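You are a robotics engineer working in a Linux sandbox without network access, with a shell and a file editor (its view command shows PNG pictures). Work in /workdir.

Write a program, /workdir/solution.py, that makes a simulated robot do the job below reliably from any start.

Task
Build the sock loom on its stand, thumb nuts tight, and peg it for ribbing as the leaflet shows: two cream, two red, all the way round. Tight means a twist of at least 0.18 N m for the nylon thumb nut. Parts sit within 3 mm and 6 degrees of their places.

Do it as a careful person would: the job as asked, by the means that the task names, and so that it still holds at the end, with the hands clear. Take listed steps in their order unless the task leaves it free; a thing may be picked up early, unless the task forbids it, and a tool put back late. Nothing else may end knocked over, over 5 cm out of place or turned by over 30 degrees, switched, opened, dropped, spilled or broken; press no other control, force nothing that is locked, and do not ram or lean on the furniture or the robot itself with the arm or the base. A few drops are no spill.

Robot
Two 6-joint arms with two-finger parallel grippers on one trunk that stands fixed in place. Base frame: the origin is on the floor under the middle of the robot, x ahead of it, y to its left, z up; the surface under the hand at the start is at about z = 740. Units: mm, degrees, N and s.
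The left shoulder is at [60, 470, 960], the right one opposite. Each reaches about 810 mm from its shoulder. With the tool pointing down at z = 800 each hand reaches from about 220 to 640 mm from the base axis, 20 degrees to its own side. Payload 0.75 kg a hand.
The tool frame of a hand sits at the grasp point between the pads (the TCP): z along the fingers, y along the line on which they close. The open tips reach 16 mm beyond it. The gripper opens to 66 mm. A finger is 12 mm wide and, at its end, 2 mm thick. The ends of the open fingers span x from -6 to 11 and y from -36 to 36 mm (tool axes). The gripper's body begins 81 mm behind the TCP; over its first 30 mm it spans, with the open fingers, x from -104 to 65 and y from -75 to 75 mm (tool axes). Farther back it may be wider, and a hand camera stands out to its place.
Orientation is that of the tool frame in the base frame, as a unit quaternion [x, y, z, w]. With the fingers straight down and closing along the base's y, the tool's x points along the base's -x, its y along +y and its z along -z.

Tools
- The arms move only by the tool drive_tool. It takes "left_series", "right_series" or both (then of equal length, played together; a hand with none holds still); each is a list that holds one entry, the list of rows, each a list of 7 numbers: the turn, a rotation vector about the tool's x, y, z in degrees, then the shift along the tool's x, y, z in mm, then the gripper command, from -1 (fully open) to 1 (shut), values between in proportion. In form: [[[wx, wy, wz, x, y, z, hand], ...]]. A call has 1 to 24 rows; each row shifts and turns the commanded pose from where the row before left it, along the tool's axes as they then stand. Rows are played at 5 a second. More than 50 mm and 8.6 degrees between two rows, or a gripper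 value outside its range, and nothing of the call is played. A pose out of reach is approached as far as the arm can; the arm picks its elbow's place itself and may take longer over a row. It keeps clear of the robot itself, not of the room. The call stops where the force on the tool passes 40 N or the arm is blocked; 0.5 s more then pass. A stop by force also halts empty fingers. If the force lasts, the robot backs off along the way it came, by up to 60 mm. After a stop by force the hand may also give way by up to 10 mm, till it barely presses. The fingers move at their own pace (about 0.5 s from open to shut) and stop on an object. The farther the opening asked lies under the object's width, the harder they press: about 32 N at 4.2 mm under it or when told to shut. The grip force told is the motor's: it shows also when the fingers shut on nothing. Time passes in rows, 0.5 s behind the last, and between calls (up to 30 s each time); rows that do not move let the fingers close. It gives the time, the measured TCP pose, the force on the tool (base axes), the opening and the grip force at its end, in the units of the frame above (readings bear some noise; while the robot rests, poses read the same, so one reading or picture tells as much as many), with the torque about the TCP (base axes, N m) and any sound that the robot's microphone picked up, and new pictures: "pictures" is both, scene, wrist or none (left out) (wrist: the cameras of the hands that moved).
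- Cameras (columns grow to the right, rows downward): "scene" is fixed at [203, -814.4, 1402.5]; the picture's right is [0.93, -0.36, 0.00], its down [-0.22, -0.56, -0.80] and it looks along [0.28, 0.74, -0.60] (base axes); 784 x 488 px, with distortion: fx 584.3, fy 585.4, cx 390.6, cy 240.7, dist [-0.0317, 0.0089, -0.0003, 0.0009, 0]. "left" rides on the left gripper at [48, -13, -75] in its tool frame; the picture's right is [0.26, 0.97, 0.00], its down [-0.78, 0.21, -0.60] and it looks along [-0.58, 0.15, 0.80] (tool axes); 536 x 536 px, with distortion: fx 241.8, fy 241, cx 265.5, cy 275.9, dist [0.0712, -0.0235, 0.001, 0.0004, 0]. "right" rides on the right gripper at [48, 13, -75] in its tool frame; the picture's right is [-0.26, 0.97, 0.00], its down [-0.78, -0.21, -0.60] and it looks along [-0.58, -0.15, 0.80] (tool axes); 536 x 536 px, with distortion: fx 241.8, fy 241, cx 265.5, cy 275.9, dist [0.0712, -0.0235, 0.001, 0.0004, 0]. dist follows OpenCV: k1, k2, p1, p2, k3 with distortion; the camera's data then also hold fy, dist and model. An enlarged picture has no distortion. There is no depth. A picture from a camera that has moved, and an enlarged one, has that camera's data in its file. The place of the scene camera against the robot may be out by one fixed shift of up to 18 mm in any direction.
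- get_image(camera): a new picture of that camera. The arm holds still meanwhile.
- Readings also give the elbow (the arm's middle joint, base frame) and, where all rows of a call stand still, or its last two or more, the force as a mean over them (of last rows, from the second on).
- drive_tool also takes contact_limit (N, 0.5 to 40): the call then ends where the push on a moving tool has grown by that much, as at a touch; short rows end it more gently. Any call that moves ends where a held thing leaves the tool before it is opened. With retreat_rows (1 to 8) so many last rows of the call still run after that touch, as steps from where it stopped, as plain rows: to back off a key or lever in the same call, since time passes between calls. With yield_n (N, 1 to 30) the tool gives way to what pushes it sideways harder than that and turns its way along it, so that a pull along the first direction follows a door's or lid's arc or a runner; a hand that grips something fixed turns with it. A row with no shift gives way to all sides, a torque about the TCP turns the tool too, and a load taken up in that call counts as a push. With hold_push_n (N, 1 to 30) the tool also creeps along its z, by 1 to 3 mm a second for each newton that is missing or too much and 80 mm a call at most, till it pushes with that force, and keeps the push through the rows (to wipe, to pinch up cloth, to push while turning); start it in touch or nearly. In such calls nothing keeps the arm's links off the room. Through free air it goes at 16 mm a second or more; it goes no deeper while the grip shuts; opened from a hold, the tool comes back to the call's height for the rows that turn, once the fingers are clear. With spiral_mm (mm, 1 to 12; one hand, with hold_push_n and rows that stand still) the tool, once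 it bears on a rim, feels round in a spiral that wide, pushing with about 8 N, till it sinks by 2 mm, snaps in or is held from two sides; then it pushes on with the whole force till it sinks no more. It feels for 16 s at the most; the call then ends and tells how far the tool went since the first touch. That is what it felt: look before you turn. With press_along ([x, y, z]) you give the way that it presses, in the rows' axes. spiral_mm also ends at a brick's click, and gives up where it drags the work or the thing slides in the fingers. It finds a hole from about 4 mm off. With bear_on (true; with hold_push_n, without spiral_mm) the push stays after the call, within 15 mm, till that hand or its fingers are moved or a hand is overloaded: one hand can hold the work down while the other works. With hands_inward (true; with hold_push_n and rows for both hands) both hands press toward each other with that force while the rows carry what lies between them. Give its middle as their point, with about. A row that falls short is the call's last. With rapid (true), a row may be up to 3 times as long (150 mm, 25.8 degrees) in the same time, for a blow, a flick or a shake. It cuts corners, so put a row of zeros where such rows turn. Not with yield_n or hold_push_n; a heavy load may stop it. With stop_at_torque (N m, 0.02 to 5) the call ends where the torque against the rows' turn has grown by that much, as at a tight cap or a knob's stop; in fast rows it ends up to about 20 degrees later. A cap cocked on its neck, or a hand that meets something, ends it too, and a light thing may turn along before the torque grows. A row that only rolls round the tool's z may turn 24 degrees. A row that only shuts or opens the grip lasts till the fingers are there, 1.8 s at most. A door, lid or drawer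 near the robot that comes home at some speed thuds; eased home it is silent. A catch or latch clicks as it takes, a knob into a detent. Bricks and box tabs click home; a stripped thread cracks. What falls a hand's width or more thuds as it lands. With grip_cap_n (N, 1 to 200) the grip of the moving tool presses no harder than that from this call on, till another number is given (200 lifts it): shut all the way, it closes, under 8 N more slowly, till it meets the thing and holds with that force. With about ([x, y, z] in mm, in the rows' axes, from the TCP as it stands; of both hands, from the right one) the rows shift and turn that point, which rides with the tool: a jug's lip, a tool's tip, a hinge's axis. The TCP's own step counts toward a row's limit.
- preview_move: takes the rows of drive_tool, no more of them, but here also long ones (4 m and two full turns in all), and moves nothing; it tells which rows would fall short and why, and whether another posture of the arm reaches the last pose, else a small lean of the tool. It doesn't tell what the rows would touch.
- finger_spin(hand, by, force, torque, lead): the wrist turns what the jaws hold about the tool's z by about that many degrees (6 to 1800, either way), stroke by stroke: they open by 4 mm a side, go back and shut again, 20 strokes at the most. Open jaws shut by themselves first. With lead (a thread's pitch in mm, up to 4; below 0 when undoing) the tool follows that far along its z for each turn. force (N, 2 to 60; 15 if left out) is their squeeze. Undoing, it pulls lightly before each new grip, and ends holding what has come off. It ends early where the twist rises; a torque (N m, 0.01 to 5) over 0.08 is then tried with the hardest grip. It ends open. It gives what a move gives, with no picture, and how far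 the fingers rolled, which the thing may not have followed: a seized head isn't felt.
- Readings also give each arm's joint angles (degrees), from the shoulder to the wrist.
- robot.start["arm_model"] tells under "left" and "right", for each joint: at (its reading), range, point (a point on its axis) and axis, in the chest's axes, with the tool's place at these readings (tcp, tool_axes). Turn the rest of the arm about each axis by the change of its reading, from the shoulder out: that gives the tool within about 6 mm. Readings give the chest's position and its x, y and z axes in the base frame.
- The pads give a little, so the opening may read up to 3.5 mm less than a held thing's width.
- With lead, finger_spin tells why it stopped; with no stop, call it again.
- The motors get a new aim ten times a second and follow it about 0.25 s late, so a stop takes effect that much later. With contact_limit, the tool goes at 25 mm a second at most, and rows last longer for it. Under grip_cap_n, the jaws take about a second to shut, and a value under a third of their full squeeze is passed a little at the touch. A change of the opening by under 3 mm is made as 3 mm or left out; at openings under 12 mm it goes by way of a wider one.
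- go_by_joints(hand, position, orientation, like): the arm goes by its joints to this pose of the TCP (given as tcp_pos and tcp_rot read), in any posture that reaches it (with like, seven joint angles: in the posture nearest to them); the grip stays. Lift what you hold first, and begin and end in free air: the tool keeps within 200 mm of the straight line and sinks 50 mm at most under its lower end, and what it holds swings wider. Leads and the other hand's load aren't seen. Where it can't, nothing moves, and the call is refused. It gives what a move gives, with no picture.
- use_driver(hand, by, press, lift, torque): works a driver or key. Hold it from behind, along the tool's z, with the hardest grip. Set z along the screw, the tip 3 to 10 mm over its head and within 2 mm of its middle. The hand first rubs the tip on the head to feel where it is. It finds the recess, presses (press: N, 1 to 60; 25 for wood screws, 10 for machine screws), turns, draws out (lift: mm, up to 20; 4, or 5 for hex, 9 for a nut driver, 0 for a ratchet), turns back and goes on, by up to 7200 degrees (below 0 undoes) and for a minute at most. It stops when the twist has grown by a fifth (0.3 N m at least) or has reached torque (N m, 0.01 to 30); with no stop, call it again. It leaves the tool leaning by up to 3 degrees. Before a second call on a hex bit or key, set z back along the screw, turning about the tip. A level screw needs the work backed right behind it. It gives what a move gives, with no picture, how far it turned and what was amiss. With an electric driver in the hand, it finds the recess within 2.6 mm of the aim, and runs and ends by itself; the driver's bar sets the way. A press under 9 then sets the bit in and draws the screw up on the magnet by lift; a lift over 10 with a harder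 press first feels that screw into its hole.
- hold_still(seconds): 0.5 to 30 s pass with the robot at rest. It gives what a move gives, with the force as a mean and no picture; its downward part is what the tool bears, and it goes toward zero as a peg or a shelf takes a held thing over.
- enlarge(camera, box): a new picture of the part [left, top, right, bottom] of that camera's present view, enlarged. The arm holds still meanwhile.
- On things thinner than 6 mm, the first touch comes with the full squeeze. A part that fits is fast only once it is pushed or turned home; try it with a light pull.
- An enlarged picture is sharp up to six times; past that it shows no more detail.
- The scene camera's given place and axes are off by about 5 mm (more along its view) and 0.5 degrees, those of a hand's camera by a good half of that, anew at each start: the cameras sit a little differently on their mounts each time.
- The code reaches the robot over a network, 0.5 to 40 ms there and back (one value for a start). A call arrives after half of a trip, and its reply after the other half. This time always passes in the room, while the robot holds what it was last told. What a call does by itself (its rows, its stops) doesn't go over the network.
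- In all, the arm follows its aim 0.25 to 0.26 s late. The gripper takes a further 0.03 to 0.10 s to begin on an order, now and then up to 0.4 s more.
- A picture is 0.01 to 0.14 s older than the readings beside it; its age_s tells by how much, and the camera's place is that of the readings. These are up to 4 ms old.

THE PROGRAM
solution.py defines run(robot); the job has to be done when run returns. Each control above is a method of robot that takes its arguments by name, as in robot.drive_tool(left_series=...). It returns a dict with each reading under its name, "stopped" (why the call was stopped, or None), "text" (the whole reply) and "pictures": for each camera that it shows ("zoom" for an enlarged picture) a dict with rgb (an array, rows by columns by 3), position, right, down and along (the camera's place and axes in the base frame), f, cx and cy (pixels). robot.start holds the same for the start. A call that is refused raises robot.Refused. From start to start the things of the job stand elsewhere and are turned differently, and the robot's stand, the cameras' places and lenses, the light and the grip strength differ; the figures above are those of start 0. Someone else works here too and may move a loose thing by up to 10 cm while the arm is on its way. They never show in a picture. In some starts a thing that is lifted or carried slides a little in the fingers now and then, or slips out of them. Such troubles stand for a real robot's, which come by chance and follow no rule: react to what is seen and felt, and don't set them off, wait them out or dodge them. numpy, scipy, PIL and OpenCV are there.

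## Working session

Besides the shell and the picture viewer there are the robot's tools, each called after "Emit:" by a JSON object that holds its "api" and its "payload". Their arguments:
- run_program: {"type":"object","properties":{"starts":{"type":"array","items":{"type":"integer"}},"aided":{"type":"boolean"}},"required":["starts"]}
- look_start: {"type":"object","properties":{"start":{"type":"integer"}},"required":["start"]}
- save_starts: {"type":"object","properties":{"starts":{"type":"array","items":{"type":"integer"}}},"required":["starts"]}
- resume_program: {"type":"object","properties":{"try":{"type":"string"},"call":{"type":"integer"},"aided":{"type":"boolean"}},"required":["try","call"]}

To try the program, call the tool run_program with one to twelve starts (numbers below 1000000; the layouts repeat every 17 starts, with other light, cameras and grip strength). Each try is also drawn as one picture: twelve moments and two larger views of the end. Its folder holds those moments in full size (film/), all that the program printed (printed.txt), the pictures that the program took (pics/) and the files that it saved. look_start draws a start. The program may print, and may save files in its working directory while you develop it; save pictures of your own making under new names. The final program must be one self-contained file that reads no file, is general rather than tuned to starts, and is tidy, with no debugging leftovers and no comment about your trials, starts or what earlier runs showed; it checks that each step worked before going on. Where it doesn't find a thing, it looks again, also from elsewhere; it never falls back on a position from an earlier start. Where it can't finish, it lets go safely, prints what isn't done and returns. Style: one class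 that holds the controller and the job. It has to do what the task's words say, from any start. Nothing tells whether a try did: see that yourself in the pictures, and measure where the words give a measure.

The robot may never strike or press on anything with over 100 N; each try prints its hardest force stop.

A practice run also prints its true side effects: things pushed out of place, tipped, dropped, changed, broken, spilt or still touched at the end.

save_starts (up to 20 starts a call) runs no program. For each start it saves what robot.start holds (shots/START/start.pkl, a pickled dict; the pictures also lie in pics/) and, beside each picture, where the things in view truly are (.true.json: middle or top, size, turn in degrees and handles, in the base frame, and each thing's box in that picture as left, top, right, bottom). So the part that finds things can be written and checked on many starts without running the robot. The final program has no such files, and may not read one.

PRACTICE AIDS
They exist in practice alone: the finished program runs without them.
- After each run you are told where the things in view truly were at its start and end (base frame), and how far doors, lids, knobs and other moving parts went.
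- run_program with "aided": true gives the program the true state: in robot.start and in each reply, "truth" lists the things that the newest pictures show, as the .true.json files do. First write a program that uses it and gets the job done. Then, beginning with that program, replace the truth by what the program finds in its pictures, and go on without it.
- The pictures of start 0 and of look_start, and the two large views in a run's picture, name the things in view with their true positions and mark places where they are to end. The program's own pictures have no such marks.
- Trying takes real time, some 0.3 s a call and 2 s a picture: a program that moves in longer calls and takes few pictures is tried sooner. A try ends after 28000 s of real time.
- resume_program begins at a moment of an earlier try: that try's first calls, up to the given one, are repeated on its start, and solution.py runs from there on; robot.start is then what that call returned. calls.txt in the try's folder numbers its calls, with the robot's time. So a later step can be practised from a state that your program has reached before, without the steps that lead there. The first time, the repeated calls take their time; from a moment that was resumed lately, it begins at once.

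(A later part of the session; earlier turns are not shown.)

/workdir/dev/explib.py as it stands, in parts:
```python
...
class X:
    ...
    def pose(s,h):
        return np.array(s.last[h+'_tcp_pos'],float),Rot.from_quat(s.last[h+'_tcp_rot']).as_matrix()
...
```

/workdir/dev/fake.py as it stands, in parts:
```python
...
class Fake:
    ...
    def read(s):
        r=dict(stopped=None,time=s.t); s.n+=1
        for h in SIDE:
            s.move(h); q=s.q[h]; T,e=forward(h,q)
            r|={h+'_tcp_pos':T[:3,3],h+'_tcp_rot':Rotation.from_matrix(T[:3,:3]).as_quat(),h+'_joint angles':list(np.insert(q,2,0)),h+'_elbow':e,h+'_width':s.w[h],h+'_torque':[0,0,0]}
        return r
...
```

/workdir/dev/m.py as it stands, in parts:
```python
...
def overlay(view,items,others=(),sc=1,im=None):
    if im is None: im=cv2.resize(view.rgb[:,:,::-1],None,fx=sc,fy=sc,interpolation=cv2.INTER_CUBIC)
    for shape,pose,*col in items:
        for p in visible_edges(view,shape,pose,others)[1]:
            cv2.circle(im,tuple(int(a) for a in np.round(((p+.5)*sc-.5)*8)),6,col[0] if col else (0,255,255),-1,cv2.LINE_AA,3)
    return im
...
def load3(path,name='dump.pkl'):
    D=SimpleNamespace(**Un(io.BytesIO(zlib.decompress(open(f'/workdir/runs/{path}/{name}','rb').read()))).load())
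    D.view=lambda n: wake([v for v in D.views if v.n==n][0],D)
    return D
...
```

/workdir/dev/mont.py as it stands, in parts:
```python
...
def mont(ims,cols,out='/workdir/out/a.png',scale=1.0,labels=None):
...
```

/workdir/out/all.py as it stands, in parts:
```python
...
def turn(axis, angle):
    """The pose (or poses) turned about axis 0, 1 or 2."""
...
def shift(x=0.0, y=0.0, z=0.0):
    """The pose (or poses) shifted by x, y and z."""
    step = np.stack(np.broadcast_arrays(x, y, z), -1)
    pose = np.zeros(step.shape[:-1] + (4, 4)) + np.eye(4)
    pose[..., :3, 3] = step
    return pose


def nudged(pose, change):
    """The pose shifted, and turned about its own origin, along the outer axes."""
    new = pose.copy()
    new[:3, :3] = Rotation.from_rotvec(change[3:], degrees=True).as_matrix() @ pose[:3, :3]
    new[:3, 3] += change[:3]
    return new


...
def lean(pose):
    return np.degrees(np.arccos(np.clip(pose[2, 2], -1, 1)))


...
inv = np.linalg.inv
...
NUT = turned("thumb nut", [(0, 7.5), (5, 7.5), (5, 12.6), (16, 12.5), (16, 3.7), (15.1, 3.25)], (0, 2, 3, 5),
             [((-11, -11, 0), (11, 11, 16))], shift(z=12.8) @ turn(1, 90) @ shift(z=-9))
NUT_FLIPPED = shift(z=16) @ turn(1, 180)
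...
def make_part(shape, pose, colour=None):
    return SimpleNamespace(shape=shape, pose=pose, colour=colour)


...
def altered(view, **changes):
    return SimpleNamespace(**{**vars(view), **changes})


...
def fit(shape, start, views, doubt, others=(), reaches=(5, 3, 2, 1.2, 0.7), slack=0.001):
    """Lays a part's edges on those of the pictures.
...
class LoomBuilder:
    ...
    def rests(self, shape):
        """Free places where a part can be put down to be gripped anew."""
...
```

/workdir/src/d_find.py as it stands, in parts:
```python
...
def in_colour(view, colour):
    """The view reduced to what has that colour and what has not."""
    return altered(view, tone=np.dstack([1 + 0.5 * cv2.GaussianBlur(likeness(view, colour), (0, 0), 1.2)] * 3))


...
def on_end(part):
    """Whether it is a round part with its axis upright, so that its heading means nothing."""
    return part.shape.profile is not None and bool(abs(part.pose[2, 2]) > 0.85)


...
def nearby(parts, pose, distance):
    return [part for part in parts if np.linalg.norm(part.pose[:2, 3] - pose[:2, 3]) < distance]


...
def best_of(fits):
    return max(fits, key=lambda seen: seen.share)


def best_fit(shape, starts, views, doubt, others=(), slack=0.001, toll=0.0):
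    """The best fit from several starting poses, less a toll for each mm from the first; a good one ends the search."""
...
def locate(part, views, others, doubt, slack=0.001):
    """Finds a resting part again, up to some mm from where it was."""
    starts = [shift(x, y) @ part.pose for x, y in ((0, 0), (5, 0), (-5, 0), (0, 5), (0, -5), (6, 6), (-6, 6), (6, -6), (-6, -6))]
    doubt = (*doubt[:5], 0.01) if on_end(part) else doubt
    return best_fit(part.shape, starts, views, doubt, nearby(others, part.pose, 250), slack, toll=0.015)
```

```bash
cd /workdir; cat > dev/i1.py <<'E'
import re,glob,numpy as np
rows=[]
for f in sorted(glob.glob('/workdir/runs/02[34]*/log.txt')):
    cur=None
    for l in open(f):
        if l.startswith('MOVE'): cur=dict(run=f[-10:-8],head=l.split()[1],kind=l.split()[3][:3],seat='seat' in l,offs=[],ok=None); rows.append(cur)
        elif l.startswith('TIGHTEN'): cur=None
        elif cur and l.startswith('    off'): cur['offs'].append([float(x) for x in re.findall(r'-?\d+\.?\d*',l)])
        elif cur and 'CONFIRM' in l: cur['ok']='True' in l
ent=dict(peg=14,rai=29,cro=7)
for kind in ent:
    S=[r for r in rows if r['kind']==kind and r['offs']]; P=[]; tries=[]
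    for r in S:
        i=next((i for i,o in enumerate(r['offs']) if o[1]<ent[kind]-3),None)
        if i is None or i+1>=len(r['offs']): continue
        tries.append(i+1); p=r['offs'][i+1]; P.append(p)
        if p[1]>3.5 or p[0]>5 or r['ok'] is False or i>2: print(kind,r['run'],r['head'],r['offs'],r['ok'])
    print(kind,len(P),np.bincount(tries),np.percentile(P,[50,90,100],axis=0).T.round(1).tolist())
S=[r for r in rows if r['kind']=='thu' and r['offs']]; print(np.bincount([len(r['offs']) for r in S]))
E
python3 dev/i1.py | cut -c1-200
```

```text
peg 34 n=1210 [[0.7, 11.1], [2.0, 10.7], [4.7, 10.3], [5.8, -0.2]] True
peg 38 n=1334 [[2.6, 12.8], [0.5, 11.7], [1.7, 13.1], [3.2, 12.9], [0.6, 9.3], [2.4, 0.4]] True
peg 36 n=1219 [[0.6, 8.1], [3.2, 6.3], [5.0, 5.8], [7.0, 4.8]] True
peg 36 n=1489 [[0.8, 10.1], [6.0, 4.2], [5.8, -3.6]] True
peg 40 n=1059 [[0.2, 11.4], [1.6, 10.7], [5.8, 10.4], [6.8, 8.9], [5.7, -0.9]] True
peg 40 n=1132 [[2.5, 11.4], [0.8, 11.1], [0.6, 12.1], [1.8, 11.2], [0.2, 10.1], [1.1, -0.4]] True
peg 41 n=1088 [[1.1, 9.7], [8.0, 8.9], [11.6, 7.9], [15.7, 6.8]] None
peg 43 n=1161 [[2.8, 11.8], [2.7, 14.4], [2.5, 11.9], [1.9, 14.6], [0.5, 8.8], [0.9, 2.4], [2.1, 2.3], [3.1, 2.1]] True
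peg 48 n=1182 [[1.1, 12.2], [1.7, 13.2], [0.5, 12.1], [2.3, 13.6], [0.9, 12.6], [1.2, 12.9], [0.8, 7.7], [1.8, 1.0]] True
peg 172 [  0 144  20   4   0   3   0   1] [[1.0, 2.1, 8.0], [-0.1, 1.0, 10.4]]
rai 44 n=136 [[0.4, 26.9], [1.3, 26.4], [0.7, 26.8], [1.9, 25.9], [1.7, 1.0]] True
rai 34 [ 0 27  5  1  1] [[1.0, 1.8, 2.2], [0.3, 1.3, 2.6]]
cro 47 n=173 [[0.2, 3.8], [0.9, 3.7], [1.1, 3.6], [2.1, 3.6]] True
cro 48 n=86 [[1.0, 4.3], [1.6, 4.6], [1.0, 4.1], [1.6, 5.2], [0.3, 3.1], [0.3, 1.4], [0.7, 1.4], [1.1, 1.3]] True
cro 34 [ 0 26  6  1  0  1] [[0.8, 1.3, 1.7], [0.7, 2.2, 3.7]]
[ 0 63  3  0  1]
```

```bash
cd /workdir; python3 - <<'E'
def sub(f,a,b):
    s=open(f).read(); assert s.count(a)==1,(f,a,s.count(a)); open(f,'w').write(s.replace(a,b))
s=open('src/d_find.py').read().rstrip('\n')+'''


def locate_leaning(part, view, others):
    """Finds a round part that may lean, lie askew or stand higher or lower than was thought."""
    middle = shift(*part.shape.boxes[0].mean(0))
    changes = np.diag([5, 5, 6, 15, 15, 15])[np.array([True] * 5 + [not on_end(part)])]
    starts = [nudged(part.pose @ middle, change) @ inv(middle) for change in (np.zeros(6), *changes, *-changes)]
    plain, doubt = in_colour(view, part.colour), (4, 4, 3, 8, 8, 0.01 if on_end(part) else 8)
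    starts += [fit(part.shape, start, [plain], (4, 4, 0.1, 0.1, 0.1, 0.1), others, (7, 5, 3)).pose for start in starts]
    return best_fit(part.shape, starts, [view], doubt, others, toll=0.008)


def other_way_up(pose, view, others):
    """Fits a nut on end the other way up, with its disc or its whole height where it is at that pose."""
    starts = [pose @ shift(z=height) @ turn(1, 180) for height in (21, 16)]
    return best_fit(NUT, starts, [view], (3, 3, 3, 0.7, 0.7, 0.01), others)


def nut_merit(seen):
    """Seen from above, a nut that is upside down shows all edges of an upright one too; so it is favoured."""
    return seen.share + 0.14 * (seen.pose[2, 2] < 0 and seen.share > 0.73)


def recognise(part, view, others):
    """Finds a loose part again from close by, whichever way it rests."""
    others, nut_on_end = nearby(others, part.pose, 250), part.shape is NUT and on_end(part)
    fits = [locate(part, [view], others, (4, 4, 2.5, 0.7, 0.7, 5))]
    if nut_on_end:
        fits.append(other_way_up(fits[0].pose, view, others))
    if part.shape.profile is not None and best_of(fits).share < 0.82:
        guesses = [part] + [altered(part, pose=part.pose @ NUT_FLIPPED)] * nut_on_end
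        leaning = [locate_leaning(guess, view, others) for guess in guesses]
        fits += [seen for seen in leaning if seen.share > best_of(fits).share + 0.05]
    return max(fits, key=nut_merit) if nut_on_end else best_of(fits)
'''
open('src/d_find.py','w').write(s)
E
cat > dev/i2.py <<'E'
exec(open('/workdir/dev/m.py').read())
ims=[];labs=[]
for run,ns in (('024_start47',(944,946,1129,1187)),('024_start44',(766,748)),('024_start37',(381,765,767,833,835,867)),):
    D=load3(run)
    for n in ns:
        v=D.view(n); f=[f for f in D.fits if f[0]==n][0]; t=time.time()
        seen=recognise(make_part(NUT,f[2],'pale'),v,f[4]); print(run,n,round(lean(f[2])),'->',round(seen.share,2),seen.count,seen.pose[:3,3].round(1),round(lean(seen.pose)),round(time.time()-t,1))
        ims.append(overlay(v,[(NUT,seen.pose)])); labs.append(n)
mont(ims,6,scale=.48,labels=labs)
E
python3 dev/i2.py
```

```text
024_start47 944 0 -> 0.85 78 [688.1 429.2 742.5] 14 0.7
024_start47 946 0 -> 0.92 88 [688.1 429.2 742.5] 14 0.6
024_start47 1129 0 -> 0.88 82 [688.1 429.2 743.1] 14 0.7
024_start47 1187 90 -> 0.65 51 [681.5 433.2 751.6] 90 0.5
024_start44 766 90 -> 0.78 82 [ 300.2 -112.1  761.2] 90 1.1
024_start44 748 90 -> 0.84 65 [629.6 383.2 753.4] 90 0.0
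024_start37 381 0 -> 0.89 74 [667.2 423.7 760.6] 180 0.2
024_start37 765 180 -> 0.85 69 [667.6 423.3 759.7] 180 0.0
024_start37 767 0 -> 0.9 75 [667.2 423.9 761.4] 179 0.1
024_start37 833 180 -> 0.85 69 [668.  423.  759.8] 180 0.0
024_start37 835 1 -> 0.83 68 [666.6 423.5 761.8] 178 0.2
024_start37 867 0 -> 0.85 69 [396.6 -57.9 814.3] 180 0.2
```

View /workdir/out/a.png

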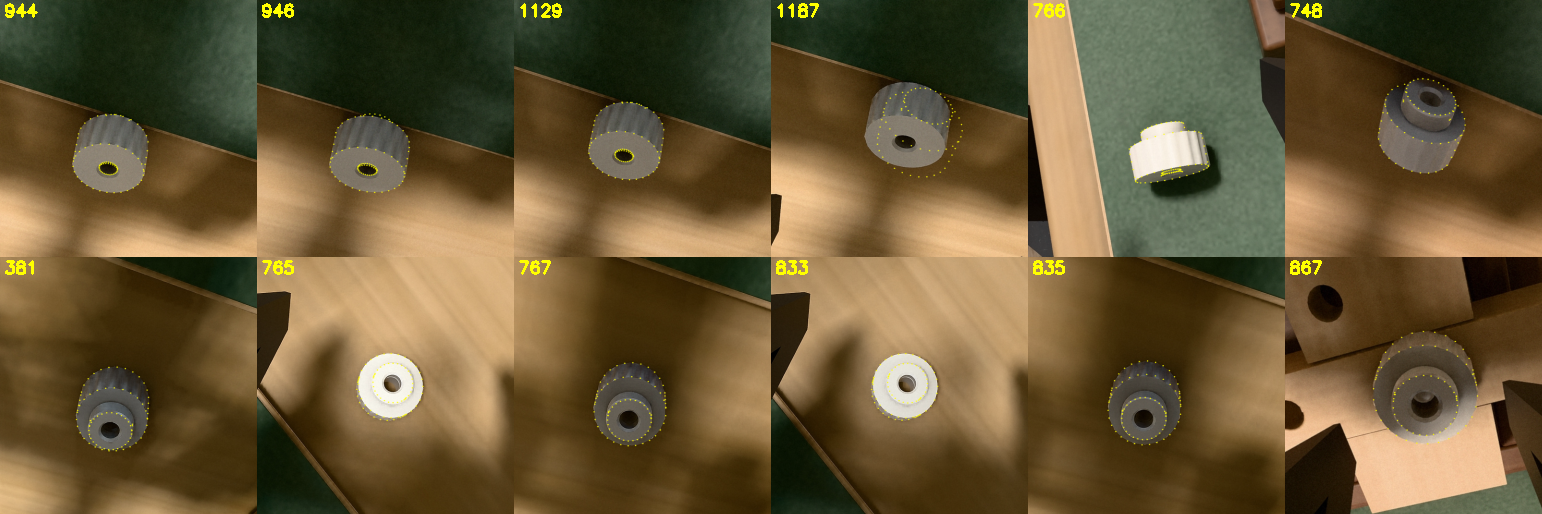

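```bash
cd /workdir; wc -l src/*.py; cat src/a_head.py src/b_shapes.py
```

```text
  138 src/a_head.py
  120 src/b_shapes.py
  167 src/c_see.py
  275 src/d_find.py
  116 src/e_plan.py
  415 src/k_class.py
  303 src/l_job.py
    4 src/y_run.py
  106 src/z_dev.py
 1644 total
"""Builds the sock loom on its stand and pegs it for ribbing.

Lengths are in mm and angles in degrees.  A pose is a 4 x 4 matrix in the base
frame.  A part's own frame sits under its middle, z up, y along its length.
"""
from functools import partial
from itertools import product
from types import SimpleNamespace

import cv2
import numpy as np
from scipy.optimize import least_squares
from scipy.spatial.transform import Rotation

# ---------------------------------------------------------------- poses


def turn(axis, angle):
    """The pose (or poses) turned about axis 0, 1 or 2."""
    a = np.radians(angle)
    i, j = (axis + 1) % 3, (axis + 2) % 3
    pose = np.zeros(np.shape(a) + (4, 4)) + np.eye(4)
    pose[..., i, i] = pose[..., j, j] = np.cos(a)
    pose[..., j, i], pose[..., i, j] = np.sin(a), -np.sin(a)
    return pose


def shift(x=0.0, y=0.0, z=0.0):
    """The pose (or poses) shifted by x, y and z."""
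    step = np.stack(np.broadcast_arrays(x, y, z), -1)
    pose = np.zeros(step.shape[:-1] + (4, 4)) + np.eye(4)
    pose[..., :3, 3] = step
    return pose


def nudged(pose, change):
    """The pose shifted, and turned about its own origin, along the outer axes."""
    new = pose.copy()
    new[:3, :3] = Rotation.from_rotvec(change[3:], degrees=True).as_matrix() @ pose[:3, :3]
    new[:3, 3] += change[:3]
    return new


def change_between(old, new):
    """The shift and the rotation vector that nudge one pose into the other."""
    spin = Rotation.from_matrix(new[..., :3, :3] @ np.swapaxes(old[..., :3, :3], -1, -2))
    return np.concatenate([new[..., :3, 3] - old[..., :3, 3], spin.as_rotvec(degrees=True)], -1)


def carried(pose, points):
    """Points of a frame, told in the frame outside it."""
    return np.asarray(points, float) @ np.swapaxes(pose[..., :3, :3], -1, -2) + pose[..., None, :3, 3]


def heading(pose):
    return np.degrees(np.arctan2(pose[1, 0], pose[0, 0]))


def lean(pose):
    return np.degrees(np.arccos(np.clip(pose[2, 2], -1, 1)))


def levelled(pose):
    return shift(*pose[:3, 3]) @ turn(2, heading(pose))


inv = np.linalg.inv

# ---------------------------------------------------------------- the arms

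SIDE = {"left": -1.0, "right": 1.0}
SHOULDER = {"left": np.array([60.0, 470.0, 960.0]), "right": np.array([60.0, -470.0, 960.0])}
UPPER_ARM, ELBOW_OFFSET, FOREARM, HAND = 300.0, 59.55, 300.0, 199.8
JOINT_RANGE = np.array([[-170, -100, 6, -170, -100, -170], [170, 68, 174, 170, 123, 170]])
DOWN = turn(1, 180)


def forward(hand, q):
    """The tool's pose and the elbow's place at the joint angles q."""
    q, side = np.moveaxis(q, -1, 0), SIDE[hand]
    elbow = (shift(*SHOULDER[hand]) @ turn(2, side * q[0]) @ turn(1, q[1])
             @ shift(ELBOW_OFFSET, 0, UPPER_ARM))
    wrist = elbow @ turn(1, q[2] - 90) @ shift(FOREARM) @ turn(0, side * q[3]) @ turn(1, q[4])
    return wrist @ turn(0, side * q[5]) @ shift(HAND) @ turn(1, 90), elbow[..., :3, 3]


def backward(hand, pose):
    """The joint angles for a pose of the tool, NaN where it is out of reach."""
    side, upper = SIDE[hand], np.hypot(UPPER_ARM, ELBOW_OFFSET)
    x, y, z = np.moveaxis(pose[..., :3, 3] - HAND * pose[..., :3, 2] - SHOULDER[hand], -1, 0)
    span, rise = np.sqrt(x * x + y * y + z * z), np.degrees(np.arctan2(z, np.hypot(x, y)))
    with np.errstate(invalid="ignore"):
        above = np.degrees(np.arccos((upper ** 2 + span ** 2 - FOREARM ** 2) / (2 * upper * span)))
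        below = np.degrees(np.arccos((FOREARM ** 2 + span ** 2 - upper ** 2) / (2 * FOREARM * span)))
    swing = np.degrees(np.arctan2(y, x))
    pitch = 90 - rise - above - np.degrees(np.arctan2(ELBOW_OFFSET, UPPER_ARM))
    m = turn(1, rise - below) @ turn(2, -swing) @ pose @ turn(1, -90)
    wrist = np.degrees([side * np.arctan2(m[..., 1, 0], -m[..., 2, 0]),
                        np.arccos(np.clip(m[..., 0, 0], -1, 1)),
                        side * np.arctan2(m[..., 0, 1], m[..., 0, 2])])
    return np.stack([side * swing, pitch, below - rise - pitch + 90, *wrist], -1)


def jacobian(hand, q):
    """How the tool shifts and turns for a degree of each joint."""
    return change_between(forward(hand, q)[0], forward(hand, q + 0.01 * np.eye(6))[0]).T / 0.01


def read_pose(reply, hand):
    pose = shift(*reply[hand + "_tcp_pos"])
    pose[:3, :3] = Rotation.from_quat(reply[hand + "_tcp_rot"]).as_matrix()
    return pose


def read_joints(reply, hand):
    """The joint angles, sharpened by the readings of the tool and the elbow."""
    q = np.array(reply[hand + "_joint angles"], float)[[0, 1, 3, 4, 5, 6]]
    tool, elbow = forward(hand, q)
    weight = np.repeat([17, 28, 17, 33], [3, 3, 3, 6])
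    slope = np.vstack([jacobian(hand, q), (forward(hand, q + 0.01 * np.eye(6))[1] - elbow).T / 0.01, np.eye(6)])
    miss = np.r_[change_between(tool, read_pose(reply, hand)), reply[hand + "_elbow"] - elbow, np.zeros(6)]
    return q + np.linalg.lstsq(slope * weight[:, None], miss * weight, rcond=None)[0]


def camera_pose(picture):
    u, _, vt = np.linalg.svd(np.array([picture["right"], picture["down"], picture["along"]], float).T)
    pose = shift(*picture["position"])
    pose[:3, :3] = u @ vt
    return pose


def finger_corners(width):
    """The corners of the two fingers in the tool's frame."""
    levels = ((15.5, -1.2, 9.2, 2.2), (-16, -12.5, 15.5, 15.5), (-55, -30, 30, 23), (-80, -30, 15, 23))
    one = np.array([(x, width / 2 + u, z) for z, back, front, thick in levels
                    for x in (back, front) for u in (0, thick)])
    return one, one * [1, -1, 1]

# ---------------------------------------------------------------- the parts' shapes

TABLE, MAT = 740.0, 749.0


def line(a, b):
    """Points along an edge, each with the edge's direction."""
    a, b = np.array(a, float), np.array(b, float)
    length = np.linalg.norm(b - a)
    count = max(2, int(length / 2.5))
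    return np.c_[a + np.outer((np.arange(count) + 0.5) / count, b - a), np.tile((b - a) / length, (count, 1))]


def ring(x, y, z, radius, count=20):
    a = np.arange(count) * 2 * np.pi / count
    return np.c_[x + radius * np.cos(a), y + radius * np.sin(a), z + 0 * a, -np.sin(a), np.cos(a), 0 * a]


def frame(x, y0, y1, z):
    """The four edges of a level rectangle."""
    corners = [(-x, y0, z), (x, y0, z), (x, y1, z), (-x, y1, z)]
    return np.vstack([line(corners[i - 1], corners[i]) for i in range(4)])


def posts(x, y, z0, z1):
    """The four upright edges at plus and minus x and y."""
    return np.vstack([line((a, b, z0), (a, b, z1)) for a in (-x, x) for b in (-y, y)])


def block(x, y0, y1, z):
    return (-x, y0, 0), (x, y1, z)


def wooden(name, level, edges, boxes, holes=(), half_turn=True):
    """A part made of boxes; it is sought by its edges and holes at the given level."""
    solids = [np.stack(np.meshgrid(*np.transpose(box)), -1).reshape(-1, 3) for box in boxes]
    return SimpleNamespace(name=name, level=level, edges=np.vstack(edges + [ring(x, y, level, r) for x, y, r in holes]),
                           holes=np.array(holes, float), boxes=np.array(boxes, float), solids=solids, profile=None,
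                           half_turn=half_turn)


def turned(name, profile, rims, boxes, lying):
    """A round part given by its (height, radius) profile, the rims that show on it, and its pose when it lies."""
    solid = np.vstack([ring(0, 0, z, radius, 12)[:, :3] for z, radius in profile])
    return SimpleNamespace(name=name, profile=np.array(profile, float), rims=rims, boxes=np.array(boxes, float),
                           solids=[solid], lying=lying)


STAND = wooden(
    "stand", 18,
    [frame(91.7, -114.5, 114.5, 18), frame(91.7, -114.5, 114.5, 0.4), frame(85.6, -103.5, 103.5, 25),
     frame(75.6, 46.7, 92.9, 25), frame(75.6, -92.9, -46.7, 25)],
    [block(91.7, -114.5, 114.5, 18), block(85.6, -46.7, 46.7, 25), block(85.6, 92.9, 103.5, 25),
     block(85.6, -103.5, -92.9, 25), ((75.6, -103.5, 0), (85.6, 103.5, 25)), ((-85.6, -103.5, 0), (-75.6, 103.5, 25))])
BAR = wooden(
    "cross bar", 29,
    [frame(22, -75, -47.5, 29), frame(22, -24.5, 24.5, 29), frame(22, 47.5, 75, 29), frame(22, -75, 75, 0),
     frame(22, 24.5, 47.5, 10), frame(22, -47.5, -24.5, 10), posts(22, 75, 0, 29), posts(22, 47.5, 10, 29),
     posts(22, 24.5, 10, 29), ring(-6, 36, 39, 2.2, 8), ring(-6, -36, 39, 2.2, 8)],
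    [block(22, -75, 75, 10), block(22, -75, -47.5, 29), block(22, -24.5, 24.5, 29), block(22, 47.5, 75, 29),
     ((-9, 33, 0), (-3, 39, 39)), ((-9, -39, 0), (-3, -33, 39))],
    [(12, 12, 4.15), (12, -12, 4.15)], half_turn=False)
RAIL = wooden(
    "rail", 20, [frame(11, -112, 112, 20), frame(11, -112, 112, 0), posts(11, 112, 0, 20)],
    [block(11, -112, 112, 20)], [(0, y, 4.15) for y in (-36, -12, 12, 36)] + [(0, y, 3.7) for y in (-76, 76)])
HOLDER = wooden(
    "peg holder", 20, [frame(38, -110, 110, 20), frame(38, -110, 110, 0), posts(38, 110, 0, 20)],
    [block(38, -110, 110, 20)], [(x, y, 4.3) for x in (-19, 19) for y in range(-90, 91, 36)])
PEG = turned("peg", [(0, 2.9), (1.3, 4), (14, 4), (14, 6), (44, 6), (46, 7), (50, 7), (53, 4.5)], (7,),
             [((-6, -6, 0), (6, 6, 53))], shift(z=6.5) @ turn(1, 88.2) @ shift(z=-29))
NUT = turned("thumb nut", [(0, 7.5), (5, 7.5), (5, 12.6), (16, 12.5), (16, 3.7), (15.1, 3.25)], (0, 2, 3, 5),
             [((-11, -11, 0), (11, 11, 16))], shift(z=12.8) @ turn(1, 90) @ shift(z=-9))
NUT_FLIPPED = shift(z=16) @ turn(1, 180)
TENON = 14.0


def make_part(shape, pose, colour=None):
    return SimpleNamespace(shape=shape, pose=pose, colour=colour)


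def joined(parts):
    """Wooden parts as one shape in the frame of the first."""
    edges, boxes = [], []
    for part in parts:
        local = inv(parts[0].pose) @ part.pose
        edges.append(np.c_[carried(local, part.shape.edges[:, :3]), part.shape.edges[:, 3:] @ local[:3, :3].T])
        boxes += [np.sort(carried(local, box), axis=0) + [[0.4], [-0.4]] for box in part.shape.boxes]
    return wooden("loom", 18, edges, boxes)


def round_outline(shape, eye):
    """The edges that a round part shows to an eye in its own frame."""
    profile, away, bearing = shape.profile, np.hypot(*eye[:2]), np.arctan2(eye[1], eye[0])
    edges = []
    for (z0, r0), (z1, r1) in zip(profile, profile[1:]):
        graze = (r0 + (r1 - r0) * (eye[2] - z0) / (z1 - z0)) / away if z1 - z0 > 2.5 else 1
        for angle in bearing + np.array([-1, 1]) * np.arccos(graze) if abs(graze) < 1 else ():
            out = np.array([np.cos(angle), np.sin(angle), 0])
            edges.append(line(out * r0 + [0, 0, z0], out * r1 + [0, 0, z1]))
    faces = np.diff(np.vstack([(0, 0), profile, (profile[-1, 0], 0)]), axis=0)
    for i, (z, radius) in enumerate(profile):
        rim = ring(0, 0, z, radius, 28)
        sight = eye - rim[:, :3]
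        outward = (sight[:, :2] * rim[:, :2]).sum(1) / radius
        below, above = (outward * rise - sight[:, 2] * widening > 0 for rise, widening in faces[i:i + 2])
        edges.append(rim[below | above if i in shape.rims else below != above])
    edges = np.vstack(edges)
    sight = eye - edges[:, :3]
    sight /= np.linalg.norm(sight, axis=1, keepdims=True)
    ray = edges[:, None, :3] + sight[:, None] * np.arange(0.8, 50, 0.8)[:, None]
    body = np.interp(ray[..., 2], profile[:, 0] + 1e-6 * np.arange(len(profile)), profile[:, 1], left=0, right=0)
    return edges[~(np.hypot(ray[..., 0], ray[..., 1]) < body - 0.15).any(1)]


def screened(points, eye, boxes, swell, nearest=0.0):
    """Which points the boxes hide from the eye; with nearest far below 0, boxes behind them count too."""
    sight = (eye - points)[:, None] + 1e-9
    a, b = (boxes[:, 0] - swell - points[:, None]) / sight, (boxes[:, 1] + swell - points[:, None]) / sight
    return (np.maximum(a, b).min(2) > np.maximum(np.minimum(a, b).max(2), nearest)).any(1)
```

```bash
cd /workdir; cat src/c_see.py
```

```text
# ---------------------------------------------------------------- seeing


def make_view(picture, camera, tool, width):
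    """A picture with its camera's pose and masks of what the fingers leave free: beyond them, and between them."""
    view = SimpleNamespace(rgb=picture["rgb"], camera=camera, f=picture["f"],
                           centre=np.array([picture["cx"], picture["cy"]]), outlines_only=False, likeness={})
    view.tone = cv2.GaussianBlur(view.rgb.astype(np.float32) + 25, (0, 0), 0.8)
    view.free = np.zeros(view.rgb.shape[:2], np.uint8)
    view.free[4:-4, 4:-4] = 1
    fingers = [project(view, carried(tool, corners))[0].astype(np.int32) for corners in finger_corners(width)]
    near = fingers[0 if (inv(tool) @ camera)[1, 3] > 0 else 1]
    view.between = cv2.fillConvexPoly(view.free.copy(), cv2.convexHull(near[:8]), 0)
    for hull in map(cv2.convexHull, fingers):
        cv2.fillConvexPoly(view.free, hull, 0)
        cv2.polylines(view.free, [hull], True, 0, int(view.f / 20))
    return view


def altered(view, **changes):
    return SimpleNamespace(**{**vars(view), **changes})


def against_mat(view):
    """The view reduced to what is green and what is not, in which parts show their outlines only."""
    green = 1 + 0.3 * np.tanh((np.log(view.tone[..., 1] / view.tone[..., 0]) + 0.08) / 0.12)
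    return altered(view, tone=np.dstack([green] * 3), outlines_only=True)


def project(view, points):
    """The pixels and the depths of points."""
    seen = (points - view.camera[:3, 3]) @ view.camera[:3, :3]
    depth = np.maximum(seen[..., 2], 5)
    return seen[..., :2] / depth[..., None] * view.f + view.centre, depth


def sample(image, pixels, how=cv2.INTER_LINEAR):
    return cv2.remap(image, pixels.astype(np.float32), None, how)


def shown_points(view, points, pixels, others):
    """Which of the points neither the fingers nor the other parts hide."""
    shown = np.flatnonzero(sample(view.free, pixels[None], cv2.INTER_NEAREST)[0])
    for other in others if len(shown) else ():
        local = carried(inv(other.pose), np.vstack([points[shown], view.camera[:3, 3]]))
        shown = shown[~screened(local[:-1], local[-1], other.shape.boxes, 0.7)]
    return shown


def visible_edges(view, shape, pose, others):
    """The part's edge points that the view shows: places, pixels, normals and depths."""
    eye = carried(inv(pose), [view.camera[:3, 3]])[0]
    if shape.profile is None:
        edges = shape.edges[~screened(shape.edges[:, :3], eye, shape.boxes, -0.1, -9.0 * view.outlines_only)]
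    else:
        edges = round_outline(shape, eye)
    points = carried(pose, edges[:, :3])
    pixels, depth = project(view, points)
    along = project(view, points + 0.1 * edges[:, 3:] @ pose[:3, :3].T)[0] - pixels
    normals = along[:, ::-1] * [-1, 1] / (np.linalg.norm(along, axis=1, keepdims=True) + 1e-9)
    shown = shown_points(view, points, pixels, others)
    return points[shown], pixels[shown], normals[shown], depth[shown]


def edge_offsets(view, pixels, normals, reach):
    """How far along each normal the picture's likeliest edge lies, and its contrast."""
    span = float(reach.max())
    steps = np.arange(-span - 1.5, span + 1.6, 0.5)
    lines = pixels[:, None] + normals[:, None] * steps[:, None]
    beside = (normals[:, ::-1] * [1.5, -1.5])[:, None]
    tone = sum(sample(view.tone, lines + k * beside) for k in (-1, 0, 1)) / 3
    slope, level, steps = tone[:, 2:] - tone[:, :-2], tone[:, 2:-2] + 1e-3, steps[2:-2]
    before, here, after = (np.linalg.norm(part / level, axis=2) for part in (slope[:, :-2], slope[:, 1:-1], slope[:, 2:]))
    peak = (here >= after) & (here > before) & (abs(steps) <= reach[:, None])
    merit = peak * np.sqrt(np.minimum(here, 0.3)) * np.exp(-(steps / reach[:, None]) ** 2)
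    best = np.arange(len(pixels)), merit.argmax(1)
    bend = np.minimum(before[best] - 2 * here[best] + after[best], -1e-9)
    return steps[best[1]] + 0.25 * (before[best] - after[best]) / bend, here[best] * peak[best]


def fit(shape, start, views, doubt, others=(), reaches=(5, 3, 2, 1.2, 0.7), slack=0.001):
    """Lays a part's edges on those of the pictures.

    doubt tells how far the pose may be off, along and about each axis, and slack how far
    each view may be off by itself; reaches tell how far to seek the edges, pass by pass.
    Gives the pose, the share of the edges that were found, their number, and the
    information that the pictures hold on the pose.
    """
    prior = np.diag(1 / np.square([*doubt, *[slack] * 2 * len(views)], dtype=float))
    result = unseen = SimpleNamespace(pose=start, share=0.0, count=0, information=np.zeros((6, 6)))
    slips = np.zeros((len(views), 2))
    for reach in reaches:
        rows = []
        for view, slip, own in zip(views, slips, np.eye(len(views))):
            points, pixels, normals, depth = visible_edges(view, shape, result.pose, others)
            if len(points):
                scale = view.f / depth[:, None]
                pull = np.c_[normals, -((pixels - view.centre) * normals).sum(1) / view.f] * scale @ view.camera[:3, :3].T
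                wide = np.clip(reach * scale[:, 0], 2, 40)
                rows.append(np.c_[np.transpose(edge_offsets(view, pixels + slip * scale, normals, wide)), wide, scale,
                                  pull, np.radians(np.cross(points - result.pose[:3, 3], pull)), np.kron(own, normals * scale)])
        if not rows:
            return unseen
        rows = np.vstack(rows)
        (offset, contrast, wide, scale), slope = rows[:, :4].T, rows[:, 4:]
        trust = np.clip(contrast / 0.06, 0, 1) * (contrast > 0.02)
        change, drift = np.zeros(len(prior)), np.r_[change_between(start, result.pose), slips.ravel()]
        for width in (0.6, 0.4, 0.3, 0.25):
            weight = trust / (1 + ((offset - slope @ change) / (width * wide)) ** 2) ** 2
            information = slope.T @ (slope * weight[:, None])
            change = np.linalg.solve(information + prior, slope.T @ (weight * offset) - prior @ drift)
        found = (abs(offset - slope @ change) < np.maximum(1, 0.3 * scale)) & (contrast > 0.02)
        slips = slips + change[6:].reshape(-1, 2)
        result = SimpleNamespace(pose=nudged(result.pose, change[:6]), share=found.mean(), count=found.sum(),
                                 information=information[:6, :6])
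    return result


def plan_view(view, image, area, level, step):
    """A picture as seen from straight above on a level plane, and where it shows that plane."""
    x, y = np.meshgrid(np.arange(area[0], area[1], step), np.arange(area[2], area[3], step))
    pixels = project(view, np.stack([x, y, np.full(x.shape, level)], -1))[0]
    return sample(image, pixels), sample(view.free, pixels, cv2.INTER_NEAREST).astype(np.float32)


def edge_directions(views, area, level, step):
    """The direction of the edges on a level plane, as the cosine and sine of twice its angle."""
    total, count = 0, 0
    for view in views:
        tone, shown = plan_view(view, np.log(view.tone), area, level, step)
        shown = cv2.erode(shown, np.ones((5, 5)))[..., None]
        gx, gy = cv2.Sobel(tone, -1, 1, 0) / (8 * step), cv2.Sobel(tone, -1, 0, 1) / (8 * step)
        doubled = np.stack([(gx * gx - gy * gy).sum(2), (2 * gx * gy).sum(2)], -1)
        total = total + shown * doubled / ((gx * gx + gy * gy).sum(2, keepdims=True) + 0.06 ** 2)
        count = count + shown
    return total / np.maximum(count, 1)


def peaks(score, count, apart):
    """The best places of a map of scores, some cells apart."""
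    score = score.copy()
    for _ in range(count):
        row, column = np.unravel_index(score.argmax(), score.shape)
        yield row, column, score[row, column]
        cv2.circle(score, (int(column), int(row)), int(apart), float(score.min()), -1)


def wooden_candidates(shape, views, area, floor, count, step=1.5, headings=None):
    """Poses in which a wooden part's top outline and holes match the pictures best."""
    field = edge_directions(views, area, floor + shape.level, step)
    top = shape.edges[(shape.edges[:, 2] == shape.level) & (shape.edges[:, 5] == 0)]
    half = int(np.linalg.norm(top[:, :2], axis=1).max() / step) + 3
    if headings is None:
        headings = np.arange(0, 180 if shape.half_turn else 360, 2.0)
    best, best_heading = np.full(field.shape[:2], -1, np.float32), np.zeros(field.shape[:2])
    for angle in headings:
        spin = turn(2, angle)[:2, :2]
        cells = np.round(top[:, :2] @ spin.T / step).astype(int) + half
        c, s = (top[:, 3:5] @ spin.T).T
        kernel = np.zeros((2 * half + 1, 2 * half + 1, 2), np.float32)
        np.add.at(kernel, (cells[:, 1], cells[:, 0]), np.c_[s * s - c * c, -2 * s * c] / len(top))
        score = sum(cv2.filter2D(field[..., k], -1, kernel[..., k], borderType=cv2.BORDER_CONSTANT) for k in (0, 1))
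        best_heading[score > best] = angle
        best = np.maximum(best, score)
    return [(shift(area[0] + column * step, area[2] + row * step, floor) @ turn(2, best_heading[row, column]), score)
            for row, column, score in peaks(best, count, 6 / step)]
```

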